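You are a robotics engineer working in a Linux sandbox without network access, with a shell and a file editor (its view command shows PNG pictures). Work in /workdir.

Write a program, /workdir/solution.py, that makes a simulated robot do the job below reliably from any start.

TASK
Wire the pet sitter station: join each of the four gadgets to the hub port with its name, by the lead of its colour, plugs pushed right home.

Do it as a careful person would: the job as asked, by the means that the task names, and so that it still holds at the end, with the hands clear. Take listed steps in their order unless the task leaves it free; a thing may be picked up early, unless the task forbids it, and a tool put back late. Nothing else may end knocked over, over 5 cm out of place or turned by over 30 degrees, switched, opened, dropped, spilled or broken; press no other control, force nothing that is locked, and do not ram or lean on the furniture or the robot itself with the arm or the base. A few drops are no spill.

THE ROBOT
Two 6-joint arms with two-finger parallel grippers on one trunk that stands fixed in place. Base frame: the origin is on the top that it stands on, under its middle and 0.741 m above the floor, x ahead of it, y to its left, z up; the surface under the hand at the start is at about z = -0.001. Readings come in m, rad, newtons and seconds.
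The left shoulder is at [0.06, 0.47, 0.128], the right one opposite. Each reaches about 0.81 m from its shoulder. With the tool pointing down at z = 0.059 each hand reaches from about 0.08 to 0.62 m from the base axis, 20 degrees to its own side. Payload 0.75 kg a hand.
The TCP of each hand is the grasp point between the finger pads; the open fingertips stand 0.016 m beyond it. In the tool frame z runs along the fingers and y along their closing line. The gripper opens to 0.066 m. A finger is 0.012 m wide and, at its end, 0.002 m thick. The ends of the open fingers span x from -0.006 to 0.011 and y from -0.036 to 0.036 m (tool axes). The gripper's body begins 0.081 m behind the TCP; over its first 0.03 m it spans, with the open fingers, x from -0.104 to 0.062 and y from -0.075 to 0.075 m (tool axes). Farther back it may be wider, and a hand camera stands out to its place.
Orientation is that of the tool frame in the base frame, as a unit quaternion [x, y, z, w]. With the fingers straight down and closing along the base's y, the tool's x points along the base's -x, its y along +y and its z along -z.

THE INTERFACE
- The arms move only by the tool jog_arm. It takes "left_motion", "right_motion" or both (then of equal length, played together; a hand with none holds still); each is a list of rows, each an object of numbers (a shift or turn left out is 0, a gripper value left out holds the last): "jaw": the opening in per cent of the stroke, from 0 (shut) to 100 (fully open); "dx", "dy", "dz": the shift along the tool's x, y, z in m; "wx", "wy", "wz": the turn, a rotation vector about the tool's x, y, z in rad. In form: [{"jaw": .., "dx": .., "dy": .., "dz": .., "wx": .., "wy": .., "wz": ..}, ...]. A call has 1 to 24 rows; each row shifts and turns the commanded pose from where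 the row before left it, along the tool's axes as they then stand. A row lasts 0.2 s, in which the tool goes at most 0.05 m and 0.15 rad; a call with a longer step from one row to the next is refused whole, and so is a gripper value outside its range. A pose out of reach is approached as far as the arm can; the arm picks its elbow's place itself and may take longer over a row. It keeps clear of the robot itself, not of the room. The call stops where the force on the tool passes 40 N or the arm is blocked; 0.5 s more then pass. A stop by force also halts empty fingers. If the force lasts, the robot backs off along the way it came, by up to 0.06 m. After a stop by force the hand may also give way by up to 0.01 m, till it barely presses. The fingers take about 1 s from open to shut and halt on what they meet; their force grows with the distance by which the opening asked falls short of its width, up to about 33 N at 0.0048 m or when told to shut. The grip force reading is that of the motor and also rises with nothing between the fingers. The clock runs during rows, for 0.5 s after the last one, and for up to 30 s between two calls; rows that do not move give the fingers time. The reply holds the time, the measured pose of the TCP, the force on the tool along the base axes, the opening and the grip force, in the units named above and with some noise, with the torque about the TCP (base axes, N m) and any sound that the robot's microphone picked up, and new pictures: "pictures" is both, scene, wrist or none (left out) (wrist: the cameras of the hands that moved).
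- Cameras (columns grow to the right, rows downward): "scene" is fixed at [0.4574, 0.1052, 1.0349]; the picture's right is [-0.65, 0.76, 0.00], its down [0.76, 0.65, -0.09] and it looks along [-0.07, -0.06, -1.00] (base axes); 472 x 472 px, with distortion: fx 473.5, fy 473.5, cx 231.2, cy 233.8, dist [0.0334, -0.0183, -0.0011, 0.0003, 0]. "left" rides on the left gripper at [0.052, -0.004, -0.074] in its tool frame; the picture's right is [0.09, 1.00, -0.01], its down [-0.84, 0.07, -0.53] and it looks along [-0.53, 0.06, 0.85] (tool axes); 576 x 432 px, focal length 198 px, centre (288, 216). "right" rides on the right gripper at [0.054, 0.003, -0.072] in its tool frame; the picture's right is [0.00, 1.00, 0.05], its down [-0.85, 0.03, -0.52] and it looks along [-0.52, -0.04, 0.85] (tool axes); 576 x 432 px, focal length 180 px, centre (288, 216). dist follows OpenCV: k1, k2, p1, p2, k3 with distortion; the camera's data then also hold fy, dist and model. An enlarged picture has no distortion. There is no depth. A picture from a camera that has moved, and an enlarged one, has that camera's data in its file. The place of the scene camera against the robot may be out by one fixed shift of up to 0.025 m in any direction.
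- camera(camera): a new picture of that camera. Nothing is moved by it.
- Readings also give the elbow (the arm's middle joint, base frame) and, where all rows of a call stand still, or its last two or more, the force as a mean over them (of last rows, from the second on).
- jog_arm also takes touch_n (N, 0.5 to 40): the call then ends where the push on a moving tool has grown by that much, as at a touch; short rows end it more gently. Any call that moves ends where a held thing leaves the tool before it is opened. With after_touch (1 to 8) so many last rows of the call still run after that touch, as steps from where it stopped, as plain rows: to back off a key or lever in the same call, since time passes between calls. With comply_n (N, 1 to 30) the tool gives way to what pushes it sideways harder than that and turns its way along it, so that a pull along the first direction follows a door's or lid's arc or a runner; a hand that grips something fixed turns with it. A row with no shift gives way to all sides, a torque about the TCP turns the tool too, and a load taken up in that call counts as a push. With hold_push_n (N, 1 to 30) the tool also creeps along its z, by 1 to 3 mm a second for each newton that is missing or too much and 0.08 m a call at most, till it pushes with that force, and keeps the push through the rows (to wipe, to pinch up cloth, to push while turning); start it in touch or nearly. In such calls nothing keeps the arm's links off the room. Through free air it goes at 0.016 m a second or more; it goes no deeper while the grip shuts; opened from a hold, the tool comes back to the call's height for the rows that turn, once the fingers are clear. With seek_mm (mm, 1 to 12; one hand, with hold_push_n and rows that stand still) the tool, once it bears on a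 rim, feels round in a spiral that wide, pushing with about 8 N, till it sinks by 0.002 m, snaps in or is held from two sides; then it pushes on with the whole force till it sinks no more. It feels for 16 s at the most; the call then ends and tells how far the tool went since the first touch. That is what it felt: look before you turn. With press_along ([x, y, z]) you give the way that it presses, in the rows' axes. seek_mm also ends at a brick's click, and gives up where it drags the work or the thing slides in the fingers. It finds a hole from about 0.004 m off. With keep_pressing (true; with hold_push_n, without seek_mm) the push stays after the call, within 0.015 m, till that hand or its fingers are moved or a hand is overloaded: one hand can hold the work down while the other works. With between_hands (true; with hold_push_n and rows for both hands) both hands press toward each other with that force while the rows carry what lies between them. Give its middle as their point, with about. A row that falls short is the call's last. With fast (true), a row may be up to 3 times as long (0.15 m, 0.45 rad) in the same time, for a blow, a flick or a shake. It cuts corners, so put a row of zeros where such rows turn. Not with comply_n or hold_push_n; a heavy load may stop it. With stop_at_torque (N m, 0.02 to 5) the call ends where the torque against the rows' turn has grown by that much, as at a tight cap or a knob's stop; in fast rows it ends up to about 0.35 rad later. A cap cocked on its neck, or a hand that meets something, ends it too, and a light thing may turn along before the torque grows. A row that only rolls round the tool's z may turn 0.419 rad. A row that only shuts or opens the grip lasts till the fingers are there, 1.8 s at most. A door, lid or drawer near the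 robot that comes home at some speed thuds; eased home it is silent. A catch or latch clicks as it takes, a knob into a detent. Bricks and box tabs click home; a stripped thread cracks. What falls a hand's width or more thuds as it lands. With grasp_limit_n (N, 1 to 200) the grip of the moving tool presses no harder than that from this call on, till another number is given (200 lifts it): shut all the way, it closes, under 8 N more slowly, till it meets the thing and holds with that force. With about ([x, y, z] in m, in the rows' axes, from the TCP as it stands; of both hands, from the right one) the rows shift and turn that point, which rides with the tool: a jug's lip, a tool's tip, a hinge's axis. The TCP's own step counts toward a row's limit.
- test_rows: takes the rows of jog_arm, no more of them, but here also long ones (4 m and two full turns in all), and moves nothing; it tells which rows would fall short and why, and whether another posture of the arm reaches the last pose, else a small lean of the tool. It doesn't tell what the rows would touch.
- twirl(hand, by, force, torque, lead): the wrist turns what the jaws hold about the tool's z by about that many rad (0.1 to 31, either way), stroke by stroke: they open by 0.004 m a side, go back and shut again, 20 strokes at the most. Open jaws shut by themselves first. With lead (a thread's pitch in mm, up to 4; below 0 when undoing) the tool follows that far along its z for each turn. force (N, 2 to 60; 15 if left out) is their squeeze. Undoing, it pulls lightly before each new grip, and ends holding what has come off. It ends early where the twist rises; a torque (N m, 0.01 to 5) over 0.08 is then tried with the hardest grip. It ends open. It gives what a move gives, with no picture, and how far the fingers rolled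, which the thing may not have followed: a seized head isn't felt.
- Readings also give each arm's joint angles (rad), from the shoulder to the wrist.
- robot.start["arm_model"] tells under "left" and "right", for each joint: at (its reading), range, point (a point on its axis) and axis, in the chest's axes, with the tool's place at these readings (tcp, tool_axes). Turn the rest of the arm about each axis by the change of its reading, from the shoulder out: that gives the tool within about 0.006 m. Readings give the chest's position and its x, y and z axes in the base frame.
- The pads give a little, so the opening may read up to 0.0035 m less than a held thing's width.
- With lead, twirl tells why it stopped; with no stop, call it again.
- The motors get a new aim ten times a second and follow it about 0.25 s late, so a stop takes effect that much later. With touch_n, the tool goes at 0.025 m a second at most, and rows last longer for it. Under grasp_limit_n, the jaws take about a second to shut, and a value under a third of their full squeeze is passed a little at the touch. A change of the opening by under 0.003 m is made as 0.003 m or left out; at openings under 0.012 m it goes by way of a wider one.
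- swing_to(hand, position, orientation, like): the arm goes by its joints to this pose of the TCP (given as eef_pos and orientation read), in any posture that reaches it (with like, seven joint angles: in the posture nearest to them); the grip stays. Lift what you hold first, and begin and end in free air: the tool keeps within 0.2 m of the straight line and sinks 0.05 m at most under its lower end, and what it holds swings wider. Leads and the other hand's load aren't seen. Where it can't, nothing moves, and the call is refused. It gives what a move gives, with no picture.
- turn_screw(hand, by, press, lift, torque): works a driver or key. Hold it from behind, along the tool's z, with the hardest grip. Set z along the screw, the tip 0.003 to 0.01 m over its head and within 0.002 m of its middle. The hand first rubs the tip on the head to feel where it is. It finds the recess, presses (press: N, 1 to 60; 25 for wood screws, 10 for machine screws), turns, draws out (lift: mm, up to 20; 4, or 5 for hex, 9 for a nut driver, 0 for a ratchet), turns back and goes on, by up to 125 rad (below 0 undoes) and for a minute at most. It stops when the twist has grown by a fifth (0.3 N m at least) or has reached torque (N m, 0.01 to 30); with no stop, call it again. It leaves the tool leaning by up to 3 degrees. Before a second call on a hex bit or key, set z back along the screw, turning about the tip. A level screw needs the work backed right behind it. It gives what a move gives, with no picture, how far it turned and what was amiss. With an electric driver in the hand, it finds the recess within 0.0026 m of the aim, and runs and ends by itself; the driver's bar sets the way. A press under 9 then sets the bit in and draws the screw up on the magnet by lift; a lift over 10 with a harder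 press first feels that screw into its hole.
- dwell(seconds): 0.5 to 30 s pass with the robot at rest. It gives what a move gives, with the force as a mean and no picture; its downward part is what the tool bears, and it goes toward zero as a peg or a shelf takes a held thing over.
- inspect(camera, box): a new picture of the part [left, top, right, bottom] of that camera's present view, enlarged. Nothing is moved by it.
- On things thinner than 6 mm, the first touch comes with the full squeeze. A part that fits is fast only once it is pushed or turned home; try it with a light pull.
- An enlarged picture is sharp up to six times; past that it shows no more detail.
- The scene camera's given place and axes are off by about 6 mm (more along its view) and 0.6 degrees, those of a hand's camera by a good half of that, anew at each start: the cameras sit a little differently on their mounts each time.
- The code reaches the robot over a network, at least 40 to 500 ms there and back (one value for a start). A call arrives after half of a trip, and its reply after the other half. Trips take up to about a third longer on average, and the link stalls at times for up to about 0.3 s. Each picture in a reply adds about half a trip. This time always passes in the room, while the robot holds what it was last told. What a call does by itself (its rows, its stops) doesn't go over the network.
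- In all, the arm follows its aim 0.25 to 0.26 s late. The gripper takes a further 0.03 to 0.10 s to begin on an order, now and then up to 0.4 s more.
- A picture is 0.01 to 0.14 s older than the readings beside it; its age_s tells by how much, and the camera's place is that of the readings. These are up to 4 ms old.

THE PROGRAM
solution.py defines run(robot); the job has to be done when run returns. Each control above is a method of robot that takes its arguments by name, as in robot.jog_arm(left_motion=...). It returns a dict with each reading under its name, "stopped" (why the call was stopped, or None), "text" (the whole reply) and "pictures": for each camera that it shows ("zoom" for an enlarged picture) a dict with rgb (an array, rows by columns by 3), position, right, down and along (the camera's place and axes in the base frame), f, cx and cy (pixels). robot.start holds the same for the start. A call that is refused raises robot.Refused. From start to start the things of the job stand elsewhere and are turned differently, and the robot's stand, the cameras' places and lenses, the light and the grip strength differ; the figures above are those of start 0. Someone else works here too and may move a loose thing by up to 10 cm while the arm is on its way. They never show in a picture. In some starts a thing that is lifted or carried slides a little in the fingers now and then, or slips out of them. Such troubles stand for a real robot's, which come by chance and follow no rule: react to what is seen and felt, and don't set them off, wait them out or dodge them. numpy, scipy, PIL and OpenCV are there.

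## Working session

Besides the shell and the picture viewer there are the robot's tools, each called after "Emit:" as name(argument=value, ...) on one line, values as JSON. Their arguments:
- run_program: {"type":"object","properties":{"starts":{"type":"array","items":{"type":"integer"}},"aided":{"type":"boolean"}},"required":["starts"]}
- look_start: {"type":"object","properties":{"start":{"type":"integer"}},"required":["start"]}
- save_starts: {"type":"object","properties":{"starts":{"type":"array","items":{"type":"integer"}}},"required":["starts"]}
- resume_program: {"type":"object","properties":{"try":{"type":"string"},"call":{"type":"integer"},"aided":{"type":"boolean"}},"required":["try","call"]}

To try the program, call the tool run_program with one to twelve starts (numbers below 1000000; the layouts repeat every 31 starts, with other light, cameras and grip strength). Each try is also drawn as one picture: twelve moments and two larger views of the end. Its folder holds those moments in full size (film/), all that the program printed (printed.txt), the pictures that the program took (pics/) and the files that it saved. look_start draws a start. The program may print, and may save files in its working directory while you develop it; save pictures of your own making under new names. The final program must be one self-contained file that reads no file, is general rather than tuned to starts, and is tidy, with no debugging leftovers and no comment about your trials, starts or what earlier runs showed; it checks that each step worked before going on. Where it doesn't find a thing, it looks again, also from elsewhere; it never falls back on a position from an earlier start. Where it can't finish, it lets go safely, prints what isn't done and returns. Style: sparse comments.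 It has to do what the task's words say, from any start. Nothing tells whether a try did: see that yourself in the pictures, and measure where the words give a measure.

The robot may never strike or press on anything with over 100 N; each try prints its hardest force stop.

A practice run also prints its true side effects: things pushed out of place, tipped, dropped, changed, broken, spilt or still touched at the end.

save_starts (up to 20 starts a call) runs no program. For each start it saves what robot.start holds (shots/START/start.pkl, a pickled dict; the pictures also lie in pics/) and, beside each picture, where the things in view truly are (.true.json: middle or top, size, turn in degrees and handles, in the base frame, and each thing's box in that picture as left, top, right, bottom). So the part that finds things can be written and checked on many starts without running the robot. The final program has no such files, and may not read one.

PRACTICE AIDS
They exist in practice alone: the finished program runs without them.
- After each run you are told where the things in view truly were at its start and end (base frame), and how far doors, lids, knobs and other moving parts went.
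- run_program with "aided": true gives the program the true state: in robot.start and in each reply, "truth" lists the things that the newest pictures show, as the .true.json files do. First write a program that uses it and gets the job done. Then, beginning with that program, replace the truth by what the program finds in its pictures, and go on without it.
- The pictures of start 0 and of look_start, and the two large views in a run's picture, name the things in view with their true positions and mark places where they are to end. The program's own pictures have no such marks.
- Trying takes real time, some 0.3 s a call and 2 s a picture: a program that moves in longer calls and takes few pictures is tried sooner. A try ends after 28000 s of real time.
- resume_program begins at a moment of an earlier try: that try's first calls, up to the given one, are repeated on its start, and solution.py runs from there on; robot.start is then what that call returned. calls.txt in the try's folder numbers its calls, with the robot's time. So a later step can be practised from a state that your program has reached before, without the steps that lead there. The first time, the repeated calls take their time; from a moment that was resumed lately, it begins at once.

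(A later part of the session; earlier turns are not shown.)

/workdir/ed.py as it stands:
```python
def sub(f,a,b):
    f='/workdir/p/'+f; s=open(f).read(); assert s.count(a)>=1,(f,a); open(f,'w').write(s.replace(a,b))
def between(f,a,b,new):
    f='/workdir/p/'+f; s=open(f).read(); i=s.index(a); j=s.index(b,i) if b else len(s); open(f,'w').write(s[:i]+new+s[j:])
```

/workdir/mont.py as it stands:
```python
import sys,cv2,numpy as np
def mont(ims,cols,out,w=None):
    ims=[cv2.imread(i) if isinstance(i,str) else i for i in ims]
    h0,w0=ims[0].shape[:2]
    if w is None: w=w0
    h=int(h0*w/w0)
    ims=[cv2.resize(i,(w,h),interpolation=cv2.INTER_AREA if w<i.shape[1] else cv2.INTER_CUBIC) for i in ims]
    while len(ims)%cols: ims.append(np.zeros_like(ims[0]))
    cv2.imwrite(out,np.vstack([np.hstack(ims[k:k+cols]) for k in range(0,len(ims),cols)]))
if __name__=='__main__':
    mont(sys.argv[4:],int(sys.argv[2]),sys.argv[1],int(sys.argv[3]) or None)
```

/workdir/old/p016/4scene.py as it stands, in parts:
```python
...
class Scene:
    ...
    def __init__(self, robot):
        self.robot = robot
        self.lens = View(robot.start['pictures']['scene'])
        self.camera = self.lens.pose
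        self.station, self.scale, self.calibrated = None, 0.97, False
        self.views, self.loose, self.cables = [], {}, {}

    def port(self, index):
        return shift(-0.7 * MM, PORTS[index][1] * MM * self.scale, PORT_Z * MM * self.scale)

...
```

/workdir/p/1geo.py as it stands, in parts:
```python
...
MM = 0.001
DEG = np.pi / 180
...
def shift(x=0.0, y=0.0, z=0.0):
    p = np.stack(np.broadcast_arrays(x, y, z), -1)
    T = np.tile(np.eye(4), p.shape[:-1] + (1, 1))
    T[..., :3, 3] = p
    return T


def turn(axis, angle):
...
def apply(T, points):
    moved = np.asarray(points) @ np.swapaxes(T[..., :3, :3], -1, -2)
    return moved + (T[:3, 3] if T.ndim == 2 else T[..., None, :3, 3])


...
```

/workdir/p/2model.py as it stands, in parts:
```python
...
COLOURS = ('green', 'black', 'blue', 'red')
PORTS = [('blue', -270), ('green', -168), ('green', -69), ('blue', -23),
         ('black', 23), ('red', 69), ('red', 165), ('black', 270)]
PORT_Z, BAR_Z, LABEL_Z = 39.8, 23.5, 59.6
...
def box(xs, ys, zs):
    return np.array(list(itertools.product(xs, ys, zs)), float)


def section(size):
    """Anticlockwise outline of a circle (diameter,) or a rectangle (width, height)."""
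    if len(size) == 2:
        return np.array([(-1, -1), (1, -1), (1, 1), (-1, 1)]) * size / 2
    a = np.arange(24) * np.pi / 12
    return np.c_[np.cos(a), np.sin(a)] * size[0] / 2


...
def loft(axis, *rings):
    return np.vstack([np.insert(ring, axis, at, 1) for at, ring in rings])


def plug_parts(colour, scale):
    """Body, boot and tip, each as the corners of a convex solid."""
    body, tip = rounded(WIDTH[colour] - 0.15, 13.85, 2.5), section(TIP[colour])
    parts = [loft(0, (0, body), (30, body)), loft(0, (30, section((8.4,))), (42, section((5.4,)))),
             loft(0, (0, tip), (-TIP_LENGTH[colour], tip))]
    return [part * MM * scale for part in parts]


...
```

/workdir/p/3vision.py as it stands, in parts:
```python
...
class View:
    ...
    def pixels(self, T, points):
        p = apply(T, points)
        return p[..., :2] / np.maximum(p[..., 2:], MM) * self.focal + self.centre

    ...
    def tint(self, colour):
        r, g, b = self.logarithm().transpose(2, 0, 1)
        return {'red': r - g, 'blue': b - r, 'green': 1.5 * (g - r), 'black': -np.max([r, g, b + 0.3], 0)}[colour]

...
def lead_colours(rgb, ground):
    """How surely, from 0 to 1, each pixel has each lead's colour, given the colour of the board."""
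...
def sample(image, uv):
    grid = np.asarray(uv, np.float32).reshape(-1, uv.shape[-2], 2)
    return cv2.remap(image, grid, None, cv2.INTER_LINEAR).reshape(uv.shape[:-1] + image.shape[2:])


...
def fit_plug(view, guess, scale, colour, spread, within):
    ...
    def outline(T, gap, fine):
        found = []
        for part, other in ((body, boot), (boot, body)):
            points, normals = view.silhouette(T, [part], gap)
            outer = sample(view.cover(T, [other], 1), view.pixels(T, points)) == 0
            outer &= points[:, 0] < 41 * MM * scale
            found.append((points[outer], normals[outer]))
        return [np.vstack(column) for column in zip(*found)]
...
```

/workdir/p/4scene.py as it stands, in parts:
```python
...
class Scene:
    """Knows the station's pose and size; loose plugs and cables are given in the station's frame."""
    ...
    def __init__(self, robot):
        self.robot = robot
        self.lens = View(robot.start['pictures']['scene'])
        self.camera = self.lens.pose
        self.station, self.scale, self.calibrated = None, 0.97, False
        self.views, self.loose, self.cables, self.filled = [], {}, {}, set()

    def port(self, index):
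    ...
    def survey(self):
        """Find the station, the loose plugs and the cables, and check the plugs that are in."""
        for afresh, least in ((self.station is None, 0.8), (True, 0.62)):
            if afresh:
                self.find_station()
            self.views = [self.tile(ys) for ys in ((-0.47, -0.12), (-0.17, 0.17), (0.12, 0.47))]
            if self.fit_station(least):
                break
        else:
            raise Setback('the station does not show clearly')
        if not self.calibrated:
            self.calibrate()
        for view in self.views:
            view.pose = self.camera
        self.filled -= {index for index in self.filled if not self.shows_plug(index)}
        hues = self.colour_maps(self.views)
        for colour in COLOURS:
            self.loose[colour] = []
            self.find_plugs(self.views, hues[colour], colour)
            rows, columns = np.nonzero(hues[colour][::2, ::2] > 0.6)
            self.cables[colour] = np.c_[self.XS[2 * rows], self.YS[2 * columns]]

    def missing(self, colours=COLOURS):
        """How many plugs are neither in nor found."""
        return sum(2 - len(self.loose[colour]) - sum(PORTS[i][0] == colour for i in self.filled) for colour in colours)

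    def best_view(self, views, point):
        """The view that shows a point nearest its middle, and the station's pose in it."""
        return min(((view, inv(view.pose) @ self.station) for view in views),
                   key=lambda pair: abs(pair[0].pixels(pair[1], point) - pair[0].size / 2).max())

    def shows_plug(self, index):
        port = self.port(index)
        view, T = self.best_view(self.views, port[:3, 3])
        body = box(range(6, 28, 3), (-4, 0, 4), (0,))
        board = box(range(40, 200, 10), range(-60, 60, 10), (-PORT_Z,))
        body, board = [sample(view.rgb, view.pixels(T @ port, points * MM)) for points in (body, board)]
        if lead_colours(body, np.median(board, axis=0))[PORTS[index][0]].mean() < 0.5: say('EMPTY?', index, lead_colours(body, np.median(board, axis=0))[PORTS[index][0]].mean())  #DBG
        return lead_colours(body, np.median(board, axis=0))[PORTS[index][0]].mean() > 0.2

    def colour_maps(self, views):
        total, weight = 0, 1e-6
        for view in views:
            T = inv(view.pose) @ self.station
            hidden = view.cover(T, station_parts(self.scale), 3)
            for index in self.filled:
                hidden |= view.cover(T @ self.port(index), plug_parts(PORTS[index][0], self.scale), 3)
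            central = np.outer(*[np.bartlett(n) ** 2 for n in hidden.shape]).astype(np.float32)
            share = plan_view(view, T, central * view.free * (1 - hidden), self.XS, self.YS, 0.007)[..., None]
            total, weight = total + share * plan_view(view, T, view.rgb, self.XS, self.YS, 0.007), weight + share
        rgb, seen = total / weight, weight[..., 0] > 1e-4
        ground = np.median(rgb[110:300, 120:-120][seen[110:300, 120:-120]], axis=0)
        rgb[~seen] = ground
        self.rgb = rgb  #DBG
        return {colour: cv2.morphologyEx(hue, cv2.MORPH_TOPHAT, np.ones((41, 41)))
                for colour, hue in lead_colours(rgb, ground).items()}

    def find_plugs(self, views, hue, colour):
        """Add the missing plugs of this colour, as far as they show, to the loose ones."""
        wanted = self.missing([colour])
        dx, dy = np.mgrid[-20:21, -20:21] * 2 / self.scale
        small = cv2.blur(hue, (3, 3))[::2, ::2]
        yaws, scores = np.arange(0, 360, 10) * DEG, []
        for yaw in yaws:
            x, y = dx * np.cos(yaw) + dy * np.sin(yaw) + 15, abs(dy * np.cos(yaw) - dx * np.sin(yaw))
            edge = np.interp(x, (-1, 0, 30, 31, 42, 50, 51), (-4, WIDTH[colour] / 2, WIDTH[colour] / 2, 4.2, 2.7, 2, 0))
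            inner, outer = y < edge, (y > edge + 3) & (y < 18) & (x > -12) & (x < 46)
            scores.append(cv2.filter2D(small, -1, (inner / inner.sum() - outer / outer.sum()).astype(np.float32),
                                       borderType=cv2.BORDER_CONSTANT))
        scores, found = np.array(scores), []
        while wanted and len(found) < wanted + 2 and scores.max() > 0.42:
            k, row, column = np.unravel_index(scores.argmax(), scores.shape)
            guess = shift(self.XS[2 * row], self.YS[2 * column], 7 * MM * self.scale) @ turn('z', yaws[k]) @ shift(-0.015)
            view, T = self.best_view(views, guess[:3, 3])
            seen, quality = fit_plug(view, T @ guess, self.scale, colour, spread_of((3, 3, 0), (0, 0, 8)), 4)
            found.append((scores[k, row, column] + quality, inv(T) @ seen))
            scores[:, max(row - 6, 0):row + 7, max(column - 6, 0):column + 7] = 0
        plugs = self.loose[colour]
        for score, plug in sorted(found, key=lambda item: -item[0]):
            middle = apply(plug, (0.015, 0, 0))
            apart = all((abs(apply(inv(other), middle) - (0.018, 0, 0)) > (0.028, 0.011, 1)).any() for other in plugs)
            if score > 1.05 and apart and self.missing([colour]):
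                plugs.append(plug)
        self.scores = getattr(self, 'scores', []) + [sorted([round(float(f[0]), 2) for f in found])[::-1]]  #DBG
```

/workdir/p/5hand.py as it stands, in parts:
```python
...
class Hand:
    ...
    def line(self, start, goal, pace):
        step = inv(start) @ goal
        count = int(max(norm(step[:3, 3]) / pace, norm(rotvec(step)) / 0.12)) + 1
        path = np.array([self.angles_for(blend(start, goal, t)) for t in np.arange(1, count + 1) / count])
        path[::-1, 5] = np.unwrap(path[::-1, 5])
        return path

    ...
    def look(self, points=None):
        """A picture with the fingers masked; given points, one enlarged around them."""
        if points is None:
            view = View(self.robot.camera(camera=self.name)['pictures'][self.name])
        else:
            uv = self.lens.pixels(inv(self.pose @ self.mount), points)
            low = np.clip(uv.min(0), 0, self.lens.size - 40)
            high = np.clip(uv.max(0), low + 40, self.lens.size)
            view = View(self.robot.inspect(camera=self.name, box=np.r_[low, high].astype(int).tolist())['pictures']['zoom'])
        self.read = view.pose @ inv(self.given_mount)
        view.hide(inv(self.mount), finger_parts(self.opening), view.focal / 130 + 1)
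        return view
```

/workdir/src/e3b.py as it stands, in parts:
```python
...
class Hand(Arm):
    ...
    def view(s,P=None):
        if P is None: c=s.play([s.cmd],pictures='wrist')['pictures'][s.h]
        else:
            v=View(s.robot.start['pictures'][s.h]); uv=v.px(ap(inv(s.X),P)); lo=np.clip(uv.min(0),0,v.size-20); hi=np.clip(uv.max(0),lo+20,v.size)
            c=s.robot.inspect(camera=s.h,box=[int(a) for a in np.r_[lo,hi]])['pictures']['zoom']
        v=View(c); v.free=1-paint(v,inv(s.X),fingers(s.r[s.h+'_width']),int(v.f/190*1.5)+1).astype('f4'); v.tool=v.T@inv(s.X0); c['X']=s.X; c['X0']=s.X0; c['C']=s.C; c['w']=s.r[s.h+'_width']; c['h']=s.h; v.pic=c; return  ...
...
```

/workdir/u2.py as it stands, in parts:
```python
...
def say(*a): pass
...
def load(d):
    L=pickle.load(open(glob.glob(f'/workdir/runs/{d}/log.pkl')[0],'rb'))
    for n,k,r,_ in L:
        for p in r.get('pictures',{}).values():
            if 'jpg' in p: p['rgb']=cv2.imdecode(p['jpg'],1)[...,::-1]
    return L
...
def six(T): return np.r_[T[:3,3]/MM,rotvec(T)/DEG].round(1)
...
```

```bash
cd /workdir && cat > a34.py <<'E'
# extract all surveys (3 tiles + state) into a compact file; and first looks at lying plugs
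from u2 import *
out=[];looks=[]
for d in sorted(glob.glob('runs/0[12][0-9]_start*/log.pkl')):
    if int(d[5:8]) not in eval(sys.argv[1]): continue
    L=pickle.load(open(d,'rb')); want=False
    for i,(n,k,r,h) in enumerate(L):
        for p in r.get('pictures',{}).values():
            if 'state' in p and k['camera']=='scene': out.append(dict(run=d[5:-8],i=i,state=p['state'],pics=[L[j][2]['pictures']['zoom'] for j in (i-2,i-1,i)],start=dict(L[0][2]['pictures']['scene'],rgb=None)))
            if 'TP' in p and want: looks.append(dict(p,run=d[5:-8],i=i,hand=h[k['camera']],step=step)); want=False
        if 'step' in r: want=True; step=r['step']
pickle.dump(out,open('surveys.pkl','wb')); pickle.dump(looks,open('looks.pkl','wb')); print(len(out),len(looks))
E
python3 a34.py "(19,21)"; cat >> u2.py <<'E'
def unjpg(p): return View(dict(p,rgb=cv2.imdecode(p['jpg'],1)[...,::-1]))
def scene_of(q):
    sc=Scene.__new__(Scene); sc.__dict__.update(q['state']); sc.loose={c:list(v) for c,v in sc.loose.items()}; sc.filled=set(sc.filled); sc.seated=set(sc.filled); sc.views=[unjpg(p) for p in q['pics']]
    for v in sc.views: v.pose=sc.camera
    return sc
E
cat > a35.py <<'E'
from u2 import *
import collections
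S=pickle.load(open('surveys.pkl','rb')); R=collections.defaultdict(list)
for q in S:
    sc=scene_of(q)
    for index in range(8):
        port = sc.port(index); view, T = sc.best_view(sc.views, port[:3, 3])
        body = box(range(4, 28, 3), (-4, 0, 4), (0,)); board = box(range(40, 200, 10), range(-60, 60, 10), (-PORT_Z,))
        body, board = [sample(view.rgb, view.pixels(T @ port, points * MM)) for points in (body, board)]
        h=lead_colours(body, np.median(board, axis=0))[PORTS[index][0]]
        R[PORTS[index][0],index in sc.filled].append((round(float(h.reshape(2,-1).mean(1).min()),2),q['run'][2:].replace('_start','/'),q['i'],index))
for k in sorted(R): print(k,len(R[k]),*['%.2f:%s@%d#%d'%x for x in sorted(R[k],reverse=not k[1]) if (x[0]<0.8 if k[1] else x[0]>0.3)][:34])
E
python3 a35.py
```

```text
429 329
('black', False) 309 0.49:1/41@8#7
('black', True) 549 0.00:9/21@691#4 0.00:9/21@691#7 0.00:9/21@714#4 0.00:9/21@714#7 0.00:9/21@737#4 0.00:9/21@737#7 0.00:9/21@760#4 0.00:9/21@760#7 0.00:9/21@783#4 0.00:9/21@783#7 0.00:9/21@806#4 0.00:9/21@806#7 0.00:9/21@819#7 0.00:9/21@842#4 0.00:9/21@842#7 0.01:9/21@819#4 0.13:9/21@675#7 0.23:9/21@675#4 0.67:1/15@488#4 0.67:1/15@552#4 0.67:1/15@611#4 0.67:1/15@639#4 0.67:1/15@697#4 0.67:1/15@754#4 0.67:1/15@782#4 0.67:1/15@840#4 0.67:1/15@860#4 0.67:1/15@880#4 0.67:1/15@901#4 0.67:1/29@395#4 0.67:9/25@285#4 0.68:1/15@880#7 0.68:1/15@901#7 0.68:1/29@410#4
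('blue', False) 551 1.00:1/23@649#3 1.00:1/23@639#3 0.99:1/29@410#3 0.99:1/29@395#3 0.98:1/23@731#3 0.98:1/23@676#3 0.95:1/23@995#3 0.95:1/23@898#3 0.95:1/23@795#3 0.94:1/23@1049#3 0.94:1/23@965#3 0.94:1/23@822#3 0.80:1/23@1083#3
('blue', True) 307 0.00:9/21@691#0 0.00:9/21@691#3 0.00:9/21@714#0 0.00:9/21@714#3 0.00:9/21@737#0 0.00:9/21@737#3 0.00:9/21@760#0 0.00:9/21@760#3 0.00:9/21@783#0 0.00:9/21@783#3 0.00:9/21@806#0 0.00:9/21@806#3 0.00:9/21@819#0 0.00:9/21@819#3 0.00:9/21@842#0 0.00:9/21@842#3 0.49:9/21@675#3
('green', False) 583 0.66:1/40@472#1 0.65:1/40@433#1 0.64:1/40@538#1 0.64:1/40@507#1 0.64:1/40@462#1 0.63:1/40@563#1 0.62:1/40@674#1 0.61:1/40@643#1 0.61:1/40@613#1 0.60:1/40@700#1 0.57:1/40@783#1 0.57:1/40@753#1 0.54:1/40@837#1
('green', True) 275 0.00:9/21@691#1 0.00:9/21@691#2 0.00:9/21@714#1 0.00:9/21@714#2 0.00:9/21@737#1 0.00:9/21@737#2 0.00:9/21@760#1 0.00:9/21@760#2 0.00:9/21@783#1 0.00:9/21@783#2 0.00:9/21@806#1 0.00:9/21@806#2 0.00:9/21@819#1 0.00:9/21@819#2 0.00:9/21@842#1 0.00:9/21@842#2 0.56:9/21@675#2 0.62:9/25@339#1 0.63:9/25@575#1 0.64:9/25@285#1 0.65:9/25@367#1 0.65:9/25@520#1 0.66:9/25@435#1 0.66:9/25@492#1
('red', False) 700
('red', True) 158 0.00:9/21@675#6 0.00:9/21@691#5 0.00:9/21@691#6 0.00:9/21@714#5 0.00:9/21@714#6 0.00:9/21@737#5 0.00:9/21@737#6 0.00:9/21@760#5 0.00:9/21@760#6 0.00:9/21@783#5 0.00:9/21@783#6 0.00:9/21@806#5 0.00:9/21@806#6 0.00:9/21@819#5 0.00:9/21@819#6 0.00:9/21@842#5 0.00:9/21@842#6 0.20:1/17@850#5 0.20:9/21@675#5 0.77:9/2@753#6
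```

```bash
cd /workdir && cat > e.py <<'E'
from ed import *
sub('2model.py','(30, section((8.4,)))','(30, section((8.7,)))')
sub('3vision.py',"'black': -np.max([r, g, b + 0.3], 0)}","'black': -1.5 * np.max([r, g, b + 0.3], 0)}")
sub('3vision.py',"""            outer &= points[:, 0] < 41 * MM * scale
""","""            # From behind, a black boot also stands out against its own body.
            outer |= part is boot and colour == 'black' and fine and inv(T)[0, 3] > 0.045 and T[2, 3] < 0.2
            outer &= points[:, 0] < 41 * MM * scale
""")
sub('5hand.py','view.focal / 130 + 1','view.focal / 200 + 1')
sub('4scene.py',"""        self.views, self.loose, self.cables, self.filled = [], {}, {}, set()
""","""        self.views, self.loose, self.cables = [], {}, {}
        # Ports that a plug was brought to, that have one in them, and that have it right home.
        self.tried, self.filled, self.seated = set(), set(), set()
""")
sub('4scene.py',"""        self.filled -= {index for index in self.filled if not self.shows_plug(index)}
""","""        was = self.filled  #DBG
        self.filled = {index for index in self.tried if self.shows_plug(index) > (0.2 if index in self.seated else 0.5)}
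        if self.filled != self.seated: say('PORTS', self.filled, self.seated, [round(self.shows_plug(i), 2) for i in self.filled ^ self.seated])  #DBG
        self.seated &= self.filled
""")
between('4scene.py','    def shows_plug','    def colour_maps','''    def shows_plug(self, index):
        """From 0 to 1, how surely both halves of a plug show in this port."""
        port = self.port(index)
        view, T = self.best_view(self.views, port[:3, 3])
        body = box(range(4, 28, 3), (-4, 0, 4), (0,))
        board = box(range(40, 200, 10), range(-60, 60, 10), (-PORT_Z,))
        body, board = [sample(view.rgb, view.pixels(T @ port, points * MM)) for points in (body, board)]
        return lead_colours(body, np.median(board, axis=0))[PORTS[index][0]].reshape(2, -1).mean(1).min()

''')
between('4scene.py','    def find_plugs','        while wanted','''    def template(self, colour, yaw, sight):
        """Weights, 2 mm apart, that answer to a plug in the colour map when it is seen along this line."""
        def drawn(parts, grow):
            mask = np.zeros((106, 106), np.uint8)
            for part in parts:
                points = apply(turn('z', yaw) @ shift(-0.015), part)
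                flat = (points[:, :2] - points[:, 2:] * sight[:2] / sight[2]) / MM + 52.5
                cv2.fillConvexPoly(mask, cv2.convexHull(flat.round().astype(np.int32)), 1)
            return cv2.distanceTransform(1 - mask, cv2.DIST_L2, 3) <= grow

        cable = [[loft(0, (42, section((3,))), (end, section((3,)))) * MM * self.scale] for end in (50, 80)]
        parts = plug_parts(colour, self.scale)[:2]
        inner, outer = drawn(parts + cable[0], 0), drawn(parts, 11) & ~drawn(parts + cable[1], 3)
        return (inner / inner.sum() - outer / outer.sum()).reshape(53, 2, 53, 2).sum((1, 3), np.float32)

    def find_plugs(self, views, hue, colour):
        """Add the missing plugs of this colour, as far as they show, to the loose ones."""
        wanted = self.missing([colour])
        small, eye = cv2.blur(hue, (3, 3))[::2, ::2], (inv(self.station) @ views[0].pose)[:3, 3]
        yaws, found = np.arange(0, 360, 10) * DEG, []
        scores = np.zeros(yaws.shape + small.shape, np.float32)
        for zone in np.array_split(np.arange(small.shape[1]), 5):
            if wanted and small[:, zone].sum() > 10:
                sight = eye - (0.1, self.YS[2 * zone].mean(), 0)
                for k, yaw in enumerate(yaws):
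                    scores[k][:, zone] = cv2.filter2D(small, -1, self.template(colour, yaw, sight),
                                                      borderType=cv2.BORDER_CONSTANT)[:, zone]
''')
sub('4scene.py','while wanted and len(found)','while len(found)')
E
python3 e.py; cat > a36.py <<'E'
from u2 import *
S=pickle.load(open('surveys.pkl','rb')); S=[q for q in S if eval(sys.argv[1]) and not(q['run']=='019_start21' and q['i']>670)]; t=time.time(); n=0; sc_all=[]
for q in S:
    sc=scene_of(q); old=sc.loose; sc.loose={c:[] for c in COLOURS}; hues=sc.colour_maps(sc.views)
    for c in COLOURS:
        sc.find_plugs(sc.views,hues[c],c); sc_all+=sc.scores[-1][:len(sc.loose[c])]
        same=lambda P,Q:norm((P-Q)[:2,3])<0.008 and abs(six(inv(P)@Q)[5])<12
        if len(old[c])!=len(sc.loose[c]) or not all(any(same(P,Q) for Q in old[c]) for P in sc.loose[c]) or sc.missing([c]):
            f=lambda A,B:[tuple(int(x) for x in six(P)[[0,1,5]]) for P in A if not any(same(P,Q) for Q in B)]
            print(q['run'],q['i'],c,'old',f(old[c],sc.loose[c]),'new',f(sc.loose[c],old[c]),'MISS'*sc.missing([c]),sc.scores[-1])
print(len(S),(time.time()-t)/len(S),np.percentile(sc_all,[0,2,10,50]))
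E
python3 a36.py "q['run']=='021_start41'" | cut -c5-
```

```text
start41 8 green old [(80, -270, 29)] new [(106, -254, -144)]  [1.37, 1.32, 1.18, 0.91]
start41 8 black old [(43, -122, 9)] new [(46, -121, 29)]  [1.66, 1.31, 0.87, 0.84]
start41 8 blue old [(85, 172, 0)] new [(101, 156, 94)]  [1.53, 1.3, 1.06, 0.83]
start41 8 red old [(120, 381, 7)] new [] MISS [1.65, 1.03, 1.0, 0.88]
start41 95 green old [(77, -284, 48)] new [(106, -254, -142)]  [1.39, 1.29, 0.89, 0.87]
start41 95 black old [(73, -65, 69)] new [] MISS []
start41 95 blue old [(85, 171, 3)] new [(97, 152, 97)]  [1.47, 1.16, 1.08, 0.95]
start41 95 red old [(120, 381, 6)] new [] MISS [1.5, 1.02, 0.96, 0.91]
start41 127 green old [(82, -280, 26)] new [(106, -256, -144)]  [1.44, 1.29, 1.17, 0.9]
start41 127 black old [(145, -94, 100)] new [] MISS [0.79]
start41 127 blue old [(85, 177, -31)] new [(109, 160, 137)]  [1.35, 1.18, 1.02, 0.81]
start41 127 red old [(120, 380, 6), (102, 214, -144)] new [(77, 194, 36)] MISS [1.5, 1.04, 1.0, 0.8]
start41 161 green old [(82, -280, 26)] new [(105, -256, -143)]  [1.44, 1.35, 1.13, 0.91]
start41 161 black old [(120, -68, 74)] new [] MISS [0.79]
start41 161 blue old [(82, -90, -120), (70, 184, -27)] new [(93, 169, 128)] MISS [1.34, 1.01, 0.84, 0.75]
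start41 161 red old [(120, 380, 6), (70, 203, 21)] new [(77, 198, 64)] MISS [1.21, 1.04, 0.79, 0.77]
start41 206 green old [(84, -278, 27)] new [(106, -254, -143)]  [1.44, 1.33, 1.11, 0.92]
start41 206 black old [(121, -68, 76)] new [] MISS [0.87, 0.71]
start41 206 blue old [(80, -5, -132), (59, -130, 59)] new [(55, -33, 47)] MISS [1.47, 1.0, 0.98, 0.81]
start41 206 red old [(120, 380, 6), (70, 208, 15)] new [(78, 202, 62)] MISS [1.1, 1.05, 0.76, 0.7]
start41 280 green old [(87, -255, 23)] new [(106, -257, -145)]  [1.37, 1.31, 0.89, 0.89]
start41 280 blue old [(79, -6, -132), (90, -78, -126)] new [(54, -32, 42), (66, -112, 52)]  [1.49, 1.38, 1.04, 1.02]
start41 280 red old [(120, 380, 5), (73, 210, 8)] new [(79, 199, 66), (129, 375, 88)]  [1.1, 1.05, 0.78, 0.72]
start41 313 green old [(83, -278, 27)] new [(106, -254, -143)]  [1.35, 1.31, 1.11, 0.91]
start41 313 blue old [(79, -73, -109), (81, 39, 169)] new [] MISSMISS [0.96, 0.93, 0.83, 0.67]
start41 313 red old [(120, 380, 5), (73, 209, 13)] new [(77, 202, 62), (129, 375, 87)]  [1.11, 1.07, 0.78, 0.72]
start41 402 green old [(84, -278, 27)] new [(106, -254, -142)]  [1.42, 1.22, 1.12, 0.9]
start41 402 blue old [(98, -87, -106)] new [] MISS [1.59, 1.04, 0.75, 0.56]
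start41 402 red old [(119, 381, 4), (73, 211, 7)] new [(76, 205, 56), (130, 376, 87)]  [1.16, 1.07, 0.76, 0.76]
start41 491 green old [(84, -278, 27)] new [(122, -362, -5), (106, -256, -145)]  [1.37, 1.28, 1.11, 0.91]
start41 491 blue old [(99, -108, 99)] new [] MISS [0.94, 0.74, 0.69]
start41 491 red old [(119, 381, 3), (73, 211, 9)] new [(77, 204, 58), (128, 376, 90)]  [1.17, 1.11, 0.79, 0.76]
start41 535 green old [(123, -354, -15), (84, -282, 28)] new [(122, -363, -4), (107, -253, -142)]  [1.42, 1.33, 1.17, 1.12]
start41 535 blue old [(136, -222, 89)] new [] MISS [0.81, 0.76, 0.65]
start41 535 red old [(119, 381, 4), (73, 211, 8)] new [(78, 203, 61), (130, 376, 86)]  [1.12, 1.09, 0.77, 0.76]
start41 575 green old [(87, -277, 26)] new [(122, -362, -4), (106, -255, -145)]  [1.41, 1.31, 1.15, 0.91]
start41 575 blue old [(52, -246, 62)] new [] MISS [0.88]
start41 575 red old [(119, 381, 4), (73, 211, 9)] new [(77, 204, 60), (142, 375, 97)]  [1.11, 1.1, 0.78, 0.69]
start41 659 green old [] new [(151, -347, -146)]  [1.15, 1.11, 1.03]
start41 659 blue old [(40, -262, 55)] new [] MISS []
start41 659 red old [(119, 381, 3), (74, 211, 8)] new [(77, 204, 58), (142, 375, 97)]  [1.17, 1.1, 0.8, 0.74]
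start41 701 green old [] new [(149, -348, -145)]  [1.19, 1.11, 1.03]
start41 701 blue old [(49, -282, 53)] new [(47, -281, 24)]  [1.07, 0.87, 0.68]
start41 701 red old [(120, 381, 3), (73, 211, 8)] new [(77, 204, 57), (142, 375, 95)]  [1.14, 1.12, 0.81, 0.75]
start41 744 green old [] new [(149, -348, -145)]  [1.23, 1.13, 0.79]
start41 744 blue old [(121, -272, 69)] new [] MISS [0.81]
start41 744 red old [(119, 381, 3), (73, 211, 8)] new [(77, 204, 57), (142, 375, 97)]  [1.17, 1.11, 0.77, 0.75]
start41 787 green old [] new [(149, -348, -145)]  [1.16, 1.13, 0.84]
start41 787 blue old [(70, -311, 72)] new [] MISS [0.85, 0.63]
start41 787 red old [(119, 381, 3), (73, 211, 8)] new [(76, 205, 57), (142, 375, 99)]  [1.14, 1.08, 0.77, 0.72]
start41 829 green old [] new [(147, -348, -142)]  [1.2, 1.07, 0.73]
start41 829 blue old [(154, -211, -111)] new [] MISS [0.77]
start41 829 red old [(120, 381, 4), (74, 211, 8)] new [(76, 205, 57), (142, 375, 96)]  [1.14, 1.12, 0.8, 0.75]
start41 918 green old [] new [(120, -372, 40)]  [1.1, 1.04, 0.68]
start41 918 blue old [(78, -225, -128)] new [] MISS [0.92, 0.9]
start41 918 red old [(119, 382, 3), (74, 211, 13)] new [(77, 206, 55), (142, 376, 97)]  [1.18, 1.11, 0.77, 0.67]
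start41 988 green old [] new [(147, -348, -142)]  [1.14, 1.11, 0.72]
start41 988 red old [(119, 382, 3), (75, 211, 12)] new [(77, 206, 56), (142, 376, 100)]  [1.15, 1.09, 0.77, 0.72]
start41 1065 green old [] new [(147, -347, -141)]  [1.17, 1.08, 0.67]
start41 1065 red old [(125, 385, -70)] new [(146, 360, 146)]  [1.19, 0.7, 0.61]
start41 1109 green old [] new [(121, -371, 37)]  [1.06, 1.05, 0.66]
start41 1109 red old [(55, 150, 0)] new [(73, 139, 92)]  [1.17, 0.97, 0.66]
start41 1181 green old [] new [(147, -347, -140)]  [1.15, 1.01, 0.68]
start41 1198 green old [] new [(147, -348, -141)]  [1.15, 0.99, 0.74]
start41 1215 green old [] new [(147, -347, -141)]  [1.12, 1.05, 0.68]
.8741395058839216 [1.05  1.066 1.1   1.19 ]
```

```bash
cd /workdir && wc -l p/*.py && cat p/1geo.py p/2model.py
```

```text
  121 p/1geo.py
  129 p/2model.py
  240 p/3vision.py
  237 p/4scene.py
  189 p/5hand.py
  334 p/6plan.py
  351 p/7job.py
   33 p/rec.py
   70 p/x1.py
    9 p/x2.py
 1713 total
"""Wire the pet sitter station: each gadget to the hub port of its name, by the lead of its colour."""
import itertools
from collections import Counter, namedtuple
from contextlib import suppress

import cv2
import numpy as np
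from numpy.linalg import inv, norm
from scipy.spatial import cKDTree
from scipy.spatial.transform import Rotation

MM = 0.001
DEG = np.pi / 180


# ---------------------------------------------------------------- poses (4 x 4, single or stacked)

def shift(x=0.0, y=0.0, z=0.0):
    p = np.stack(np.broadcast_arrays(x, y, z), -1)
    T = np.tile(np.eye(4), p.shape[:-1] + (1, 1))
    T[..., :3, 3] = p
    return T


def turn(axis, angle):
    T = np.tile(np.eye(4), np.shape(angle) + (1, 1))
    i, j = {'x': (1, 2), 'y': (2, 0), 'z': (0, 1)}[axis]
    T[..., i, i] = T[..., j, j] = np.cos(angle)
    T[..., j, i] = np.sin(angle)
    T[..., i, j] = -np.sin(angle)
    return T


def spin(vector):
    T = np.eye(4)
    T[:3, :3] = cv2.Rodrigues(np.asarray(vector, float))[0]
    return T


def rotvec(T):
    return Rotation.from_matrix(T[..., :3, :3]).as_rotvec()


def yaw_of(T):
    return np.arctan2(T[..., 1, 0], T[..., 0, 0])


def apply(T, points):
    moved = np.asarray(points) @ np.swapaxes(T[..., :3, :3], -1, -2)
    return moved + (T[:3, 3] if T.ndim == 2 else T[..., None, :3, 3])


def nudge(T, x, pivot=np.zeros(3)):
    D = spin(x[3:6])
    D[:3, 3] = x[:3] + pivot - D[:3, :3] @ pivot
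    return T @ D


def blend(A, B, t):
    T = A @ spin(t * rotvec(inv(A) @ B))
    T[:3, 3] += t * (B[:3, 3] - A[:3, 3])
    return T


def combinations(*axes):
    return [a.ravel() for a in np.meshgrid(*axes, indexing='ij')]


# ---------------------------------------------------------------- arm kinematics

SIDE = {'left': -1, 'right': 1}
UPPER_ARM, FOREARM, HAND, BEND = 0.3059, 0.3, 0.1997, 0.196
STRETCH = 0.601
LOW = np.array([-3.03, -1.75, BEND + 0.1, -3.03, 0.15, -3.035])
HIGH = np.array([3.03, 1.21, 3.05, 3.03, 2.18, 3.035])


def shoulder(side):
    return np.array([0.06, -0.47 * side, 0.128])


def links(side, q):
    base = shift(*shoulder(side)) @ turn('z', side * q[..., 0])
    elbow = base @ turn('y', q[..., 1] + BEND) @ shift(z=UPPER_ARM)
    wrist = elbow @ turn('y', q[..., 2] - BEND) @ shift(z=FOREARM)
    roll = turn('z', side * q[..., 3]) @ turn('y', q[..., 4]) @ turn('z', side * q[..., 5])
    return base, elbow, wrist, wrist @ roll @ shift(z=HAND)


def forward(side, q):
    return links(side, q)[-1]


def to_wrist(side, T):
    return T[..., :3, 3] - HAND * T[..., :3, 2] - shoulder(side)


def joints(side, T):
    w = to_wrist(side, T)
    waist = np.arctan2(w[..., 1], w[..., 0])
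    bend = np.arccos(np.clip(((w * w).sum(-1) - UPPER_ARM ** 2 - FOREARM ** 2) / (2 * UPPER_ARM * FOREARM), -1, 1))
    lift = np.arctan2(norm(w[..., :2], axis=-1), w[..., 2])
    lift = lift - np.arctan2(FOREARM * np.sin(bend), UPPER_ARM + FOREARM * np.cos(bend))
    M = turn('y', -lift - bend) @ turn('z', -waist) @ T
    return np.stack([side * waist, lift - BEND, bend + BEND, side * np.arctan2(M[..., 1, 2], M[..., 0, 2]),
                     np.arccos(np.clip(M[..., 2, 2], -1, 1)), side * np.arctan2(M[..., 2, 1], -M[..., 2, 0])], -1)


def jacobian(side, q):
    return (forward(side, q + 1e-5 * np.eye(6)) - forward(side, q))[:, :3, 3].T / 1e-5


def within_reach(side, T):
    """T, leaning toward the shoulder as little as the arm's length allows."""
    for _ in range(200):
        w = to_wrist(side, T)
        if norm(w) <= STRETCH and joints(side, T)[1] < HIGH[1] - 0.01:
            break
        axis = T[:3, :3].T @ np.cross(T[:3, 2], w)
        T = T @ spin(0.005 * axis / norm(axis))
    return T


# ---------------------------------------------------------------- shapes, in mm at nominal size
# Station frame: x out of the ported face, y along it from the hub's middle, z up from the board.
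# Plug frame: x from the front of the body toward the cable, y across its width.

COLOURS = ('green', 'black', 'blue', 'red')
PORTS = [('blue', -270), ('green', -168), ('green', -69), ('blue', -23),
         ('black', 23), ('red', 69), ('red', 165), ('black', 270)]
PORT_Z, BAR_Z, LABEL_Z = 39.8, 23.5, 59.6
HOLE = {'green': (4.6,), 'black': (6.6,), 'blue': (13.2, 9.2), 'red': (13.3, 5.7)}
TIP = {'green': (3.5,), 'black': (5.5,), 'blue': (12, 8), 'red': (12, 4.5)}
TIP_LENGTH = {'green': 14, 'black': 10, 'blue': 13, 'red': 9}
CABLE_LENGTH = 355
WIDTH = {'green': 14, 'black': 14, 'blue': 17, 'red': 18}
LABEL = {'green': ('SPEAKER', 5.5, (-16.82, -11.42, -6.04, -0.67, 5.33, 10.76, 16.26)),
         'black': ('TREATS', 6.65, (-16.54, -9.84, -2.99, 3.68, 9.58, 15.83)),
         'blue': ('CAMERA', 6.05, (-16.3, -9.9, -3.0, 3.62, 9.9, 16.07)),
         'red': ('LASER', 7.77, (-15.87, -8.47, -0.55, 7.23, 15.13))}
FONT = {
    'A': [(-12, 100, -49, 0, -28, 0, -19, 26, 19, 26, 28, 0, 49, 0, 12, 100), (0, 84, 14, 41, -14, 41)],
    'C': [(-15, 101, -30, 93, -42, 78, -47, 51, -42, 25, -28, 7, -8, -2, 15, -2, 35, 7, 47, 25, 31, 32, 21, 18, 4, 13,
           -14, 18, -26, 37, -25, 67, -14, 83, 3, 88, 18, 84, 28, 71, 46, 77, 35, 93, 12, 102)],
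    'E': [(-41, 100, -41, 0, 41, 0, 41, 16, -20, 16, -20, 43, 33, 43, 33, 58, -20, 58, -20, 84, 38, 84, 38, 100)],
    'K': [(-45, 100, -45, 0, -25, 0, -25, 36, -12, 46, 22, 0, 46, 0, 2, 57, 42, 100, 19, 100, -25, 55, -25, 100)],
    'L': [(-37, 100, -37, 0, 37, 0, 37, 16, -17, 16, -17, 100)],
    'M': [(-51, 100, -51, 0, -33, 0, -33, 80, -8, 0, 8, 0, 33, 80, 33, 0, 51, 0, 51, 100, 23, 100, 0, 24, -23, 100)],
    'P': [(-41, 100, -41, 0, -21, 0, -21, 35, 17, 37, 33, 47, 41, 66, 38, 83, 28, 94, 11, 100),
          (-21, 85, 13, 84, 21, 74, 20, 60, 9, 51, -21, 51)],
    'R': [(-45, 100, -45, 0, -25, 0, -25, 38, 0, 38, 23, 0, 46, 0, 19, 42, 36, 53, 42, 72, 34, 91, 12, 100),
          (-25, 84, 14, 83, 21, 75, 21, 63, 11, 54, -25, 54)],
    'S': [(-22, 98, -38, 84, -36, 61, -23, 50, 16, 39, 24, 28, 15, 15, -12, 15, -24, 29, -43, 25, -33, 7, -13, -1,
           13, -1, 35, 8, 43, 30, 33, 51, -14, 65, -20, 75, -11, 85, 13, 85, 21, 74, 40, 78, 31, 95, 4, 102)],
    'T': [(-43, 100, -43, 84, -10, 84, -10, 0, 10, 0, 10, 84, 43, 84, 43, 100)]}


def box(xs, ys, zs):
    return np.array(list(itertools.product(xs, ys, zs)), float)


def section(size):
    """Anticlockwise outline of a circle (diameter,) or a rectangle (width, height)."""
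    if len(size) == 2:
        return np.array([(-1, -1), (1, -1), (1, 1), (-1, 1)]) * size / 2
    a = np.arange(24) * np.pi / 12
    return np.c_[np.cos(a), np.sin(a)] * size[0] / 2


def rounded(width, height, radius):
    a = (np.arange(20) + 0.5) * np.pi / 10
    ring = np.c_[np.cos(a), np.sin(a)]
    return radius * ring + np.sign(ring) * (np.array([width, height]) / 2 - radius)


def loft(axis, *rings):
    return np.vstack([np.insert(ring, axis, at, 1) for at, ring in rings])


def plug_parts(colour, scale):
    """Body, boot and tip, each as the corners of a convex solid."""
    body, tip = rounded(WIDTH[colour] - 0.15, 13.85, 2.5), section(TIP[colour])
    parts = [loft(0, (0, body), (30, body)), loft(0, (30, section((8.7,))), (42, section((5.4,)))),
             loft(0, (0, tip), (-TIP_LENGTH[colour], tip))]
    return [part * MM * scale for part in parts]


def port_marks(colour, y, scale, lettering=True):
    """Outlines of the hole, the colour bar and the name, with the ink on their left."""
    shapes = [section(HOLE[colour]) + (y, PORT_Z), section((28, 4)) + (y, BAR_Z)]
    word, height, middles = LABEL[colour]
    for letter, middle in zip(word, middles if lettering else ()):
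        shapes += [(np.reshape(s, (-1, 2)) - (0, 50)) * height / 100 + (y + middle, LABEL_Z) for s in FONT[letter]]
    return [loft(0, (0, shape)) * MM * scale for shape in shapes]


def finger_parts(opening):
    """Both blades, then both roots, in the tool frame."""
    blade = [(8.4, .3, 15.6), (-1.2, .3, 15.6), (8.4, 1.8, 15.6), (-1.2, 1.8, 15.6),
             (-25.4, 6.75, -50), (18.65, 26.9, -38), (18.65, 6.75, -38)]
    root = [(18, 6, -38), (18, 27, -38), (27, 7, -47), (27, 29, -47), (31, 8, -57), (31, 29, -57),
            (22, 8, -66), (22, 29, -66), (-25.4, 6.75, -50), (-29, 7.5, -62), (-20, 8, -85), (-20, 29, -85)]
    return [(np.array(part) * MM + (0, opening / 2, 0)) * (1, sign, 1) for part in (blade, root) for sign in (1, -1)]


# middle x, middle y, depth, width, bottom, top, radius of the upright edges, colour
SOLIDS = [(-44.7, 0, 89.4, 636, 0, 15, 3, (90, 55, 30)),
          (-32, -270, 64, 64, 15, 72, 4, (200, 190, 180)),
          (-36, -168, 72, 72, 15, 116, 4, (130, 120, 115)),
          (-40, 0, 80, 190, 15, 70, 4, (205, 195, 180)),
          (-32, 165, 64, 64, 15, 72, 4, (190, 170, 140)),
          (-42, 270, 84, 84, 15, 76, 4, (95, 140, 115)),
          (-32, -270, 50, 50, 72, 118, 25, (205, 195, 185)),
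          (-32, 165, 42, 42, 72, 106, 21, (50, 45, 42)),
          (-42, 270, 70, 70, 76, 118, 35, (150, 100, 55))]
BOARD_SIZE, BOARD_COLOUR = (342, 864), (165, 140, 108)
# lower and upper corners, in the tool frame: slide rail, camera, bracket, wrist
HOUSING = [((-40, -75, -112), (18, 75, -83)), ((35, -25, -120), (72, 25, -72)),
           ((-120, -28, -140), (-65, 28, -94)), ((-65, -35, -190), (35, 35, -112))]


def station_parts(scale):
    return [loft(2, *[(z, rounded(depth, width, radius) + (x, y)) for z in (bottom, top)]) * MM * scale
            for x, y, depth, width, bottom, top, radius, _ in SOLIDS]


def edge_points(corners, count):
    return np.vstack([np.linspace(a, b, count) for a, b in itertools.combinations(corners, 2)])


def blade_points(opening):
    edges = [(0, 6), (1, 4), (2, 5), (3, 5)]
    along = np.array([0, 0.1, 0.2, 0.3, 0.42, 0.55, 0.7, 0.85, 1, 1.2])[:, None]
    return np.vstack([b[i] + along * (b[j] - b[i]) for b in finger_parts(opening)[:2] for i, j in edges])


def housing_points():
    return np.unique(np.vstack([edge_points(box(*zip(*part)), 3) for part in HOUSING]), axis=0) * MM


def station_distance(points, scale):
    """Distance of points in the station frame from the station; below zero inside it."""
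    x, y, z = np.moveaxis(points.astype(np.float32) / np.float32(MM * scale), -1, 0)
    nearest = np.inf
    for cx, cy, depth, width, _, top, radius, _ in SOLIDS:
        a, b = abs(x - cx) - depth / 2 + radius, abs(y - cy) - width / 2 + radius
        a = np.hypot(np.maximum(a, 0), np.maximum(b, 0)) + np.minimum(np.maximum(a, b), 0) - radius
        b = z - top
        nearest = np.minimum(nearest, np.hypot(np.maximum(a, 0), np.maximum(b, 0)) + np.minimum(np.maximum(a, b), 0))
    return nearest * MM * scale
```

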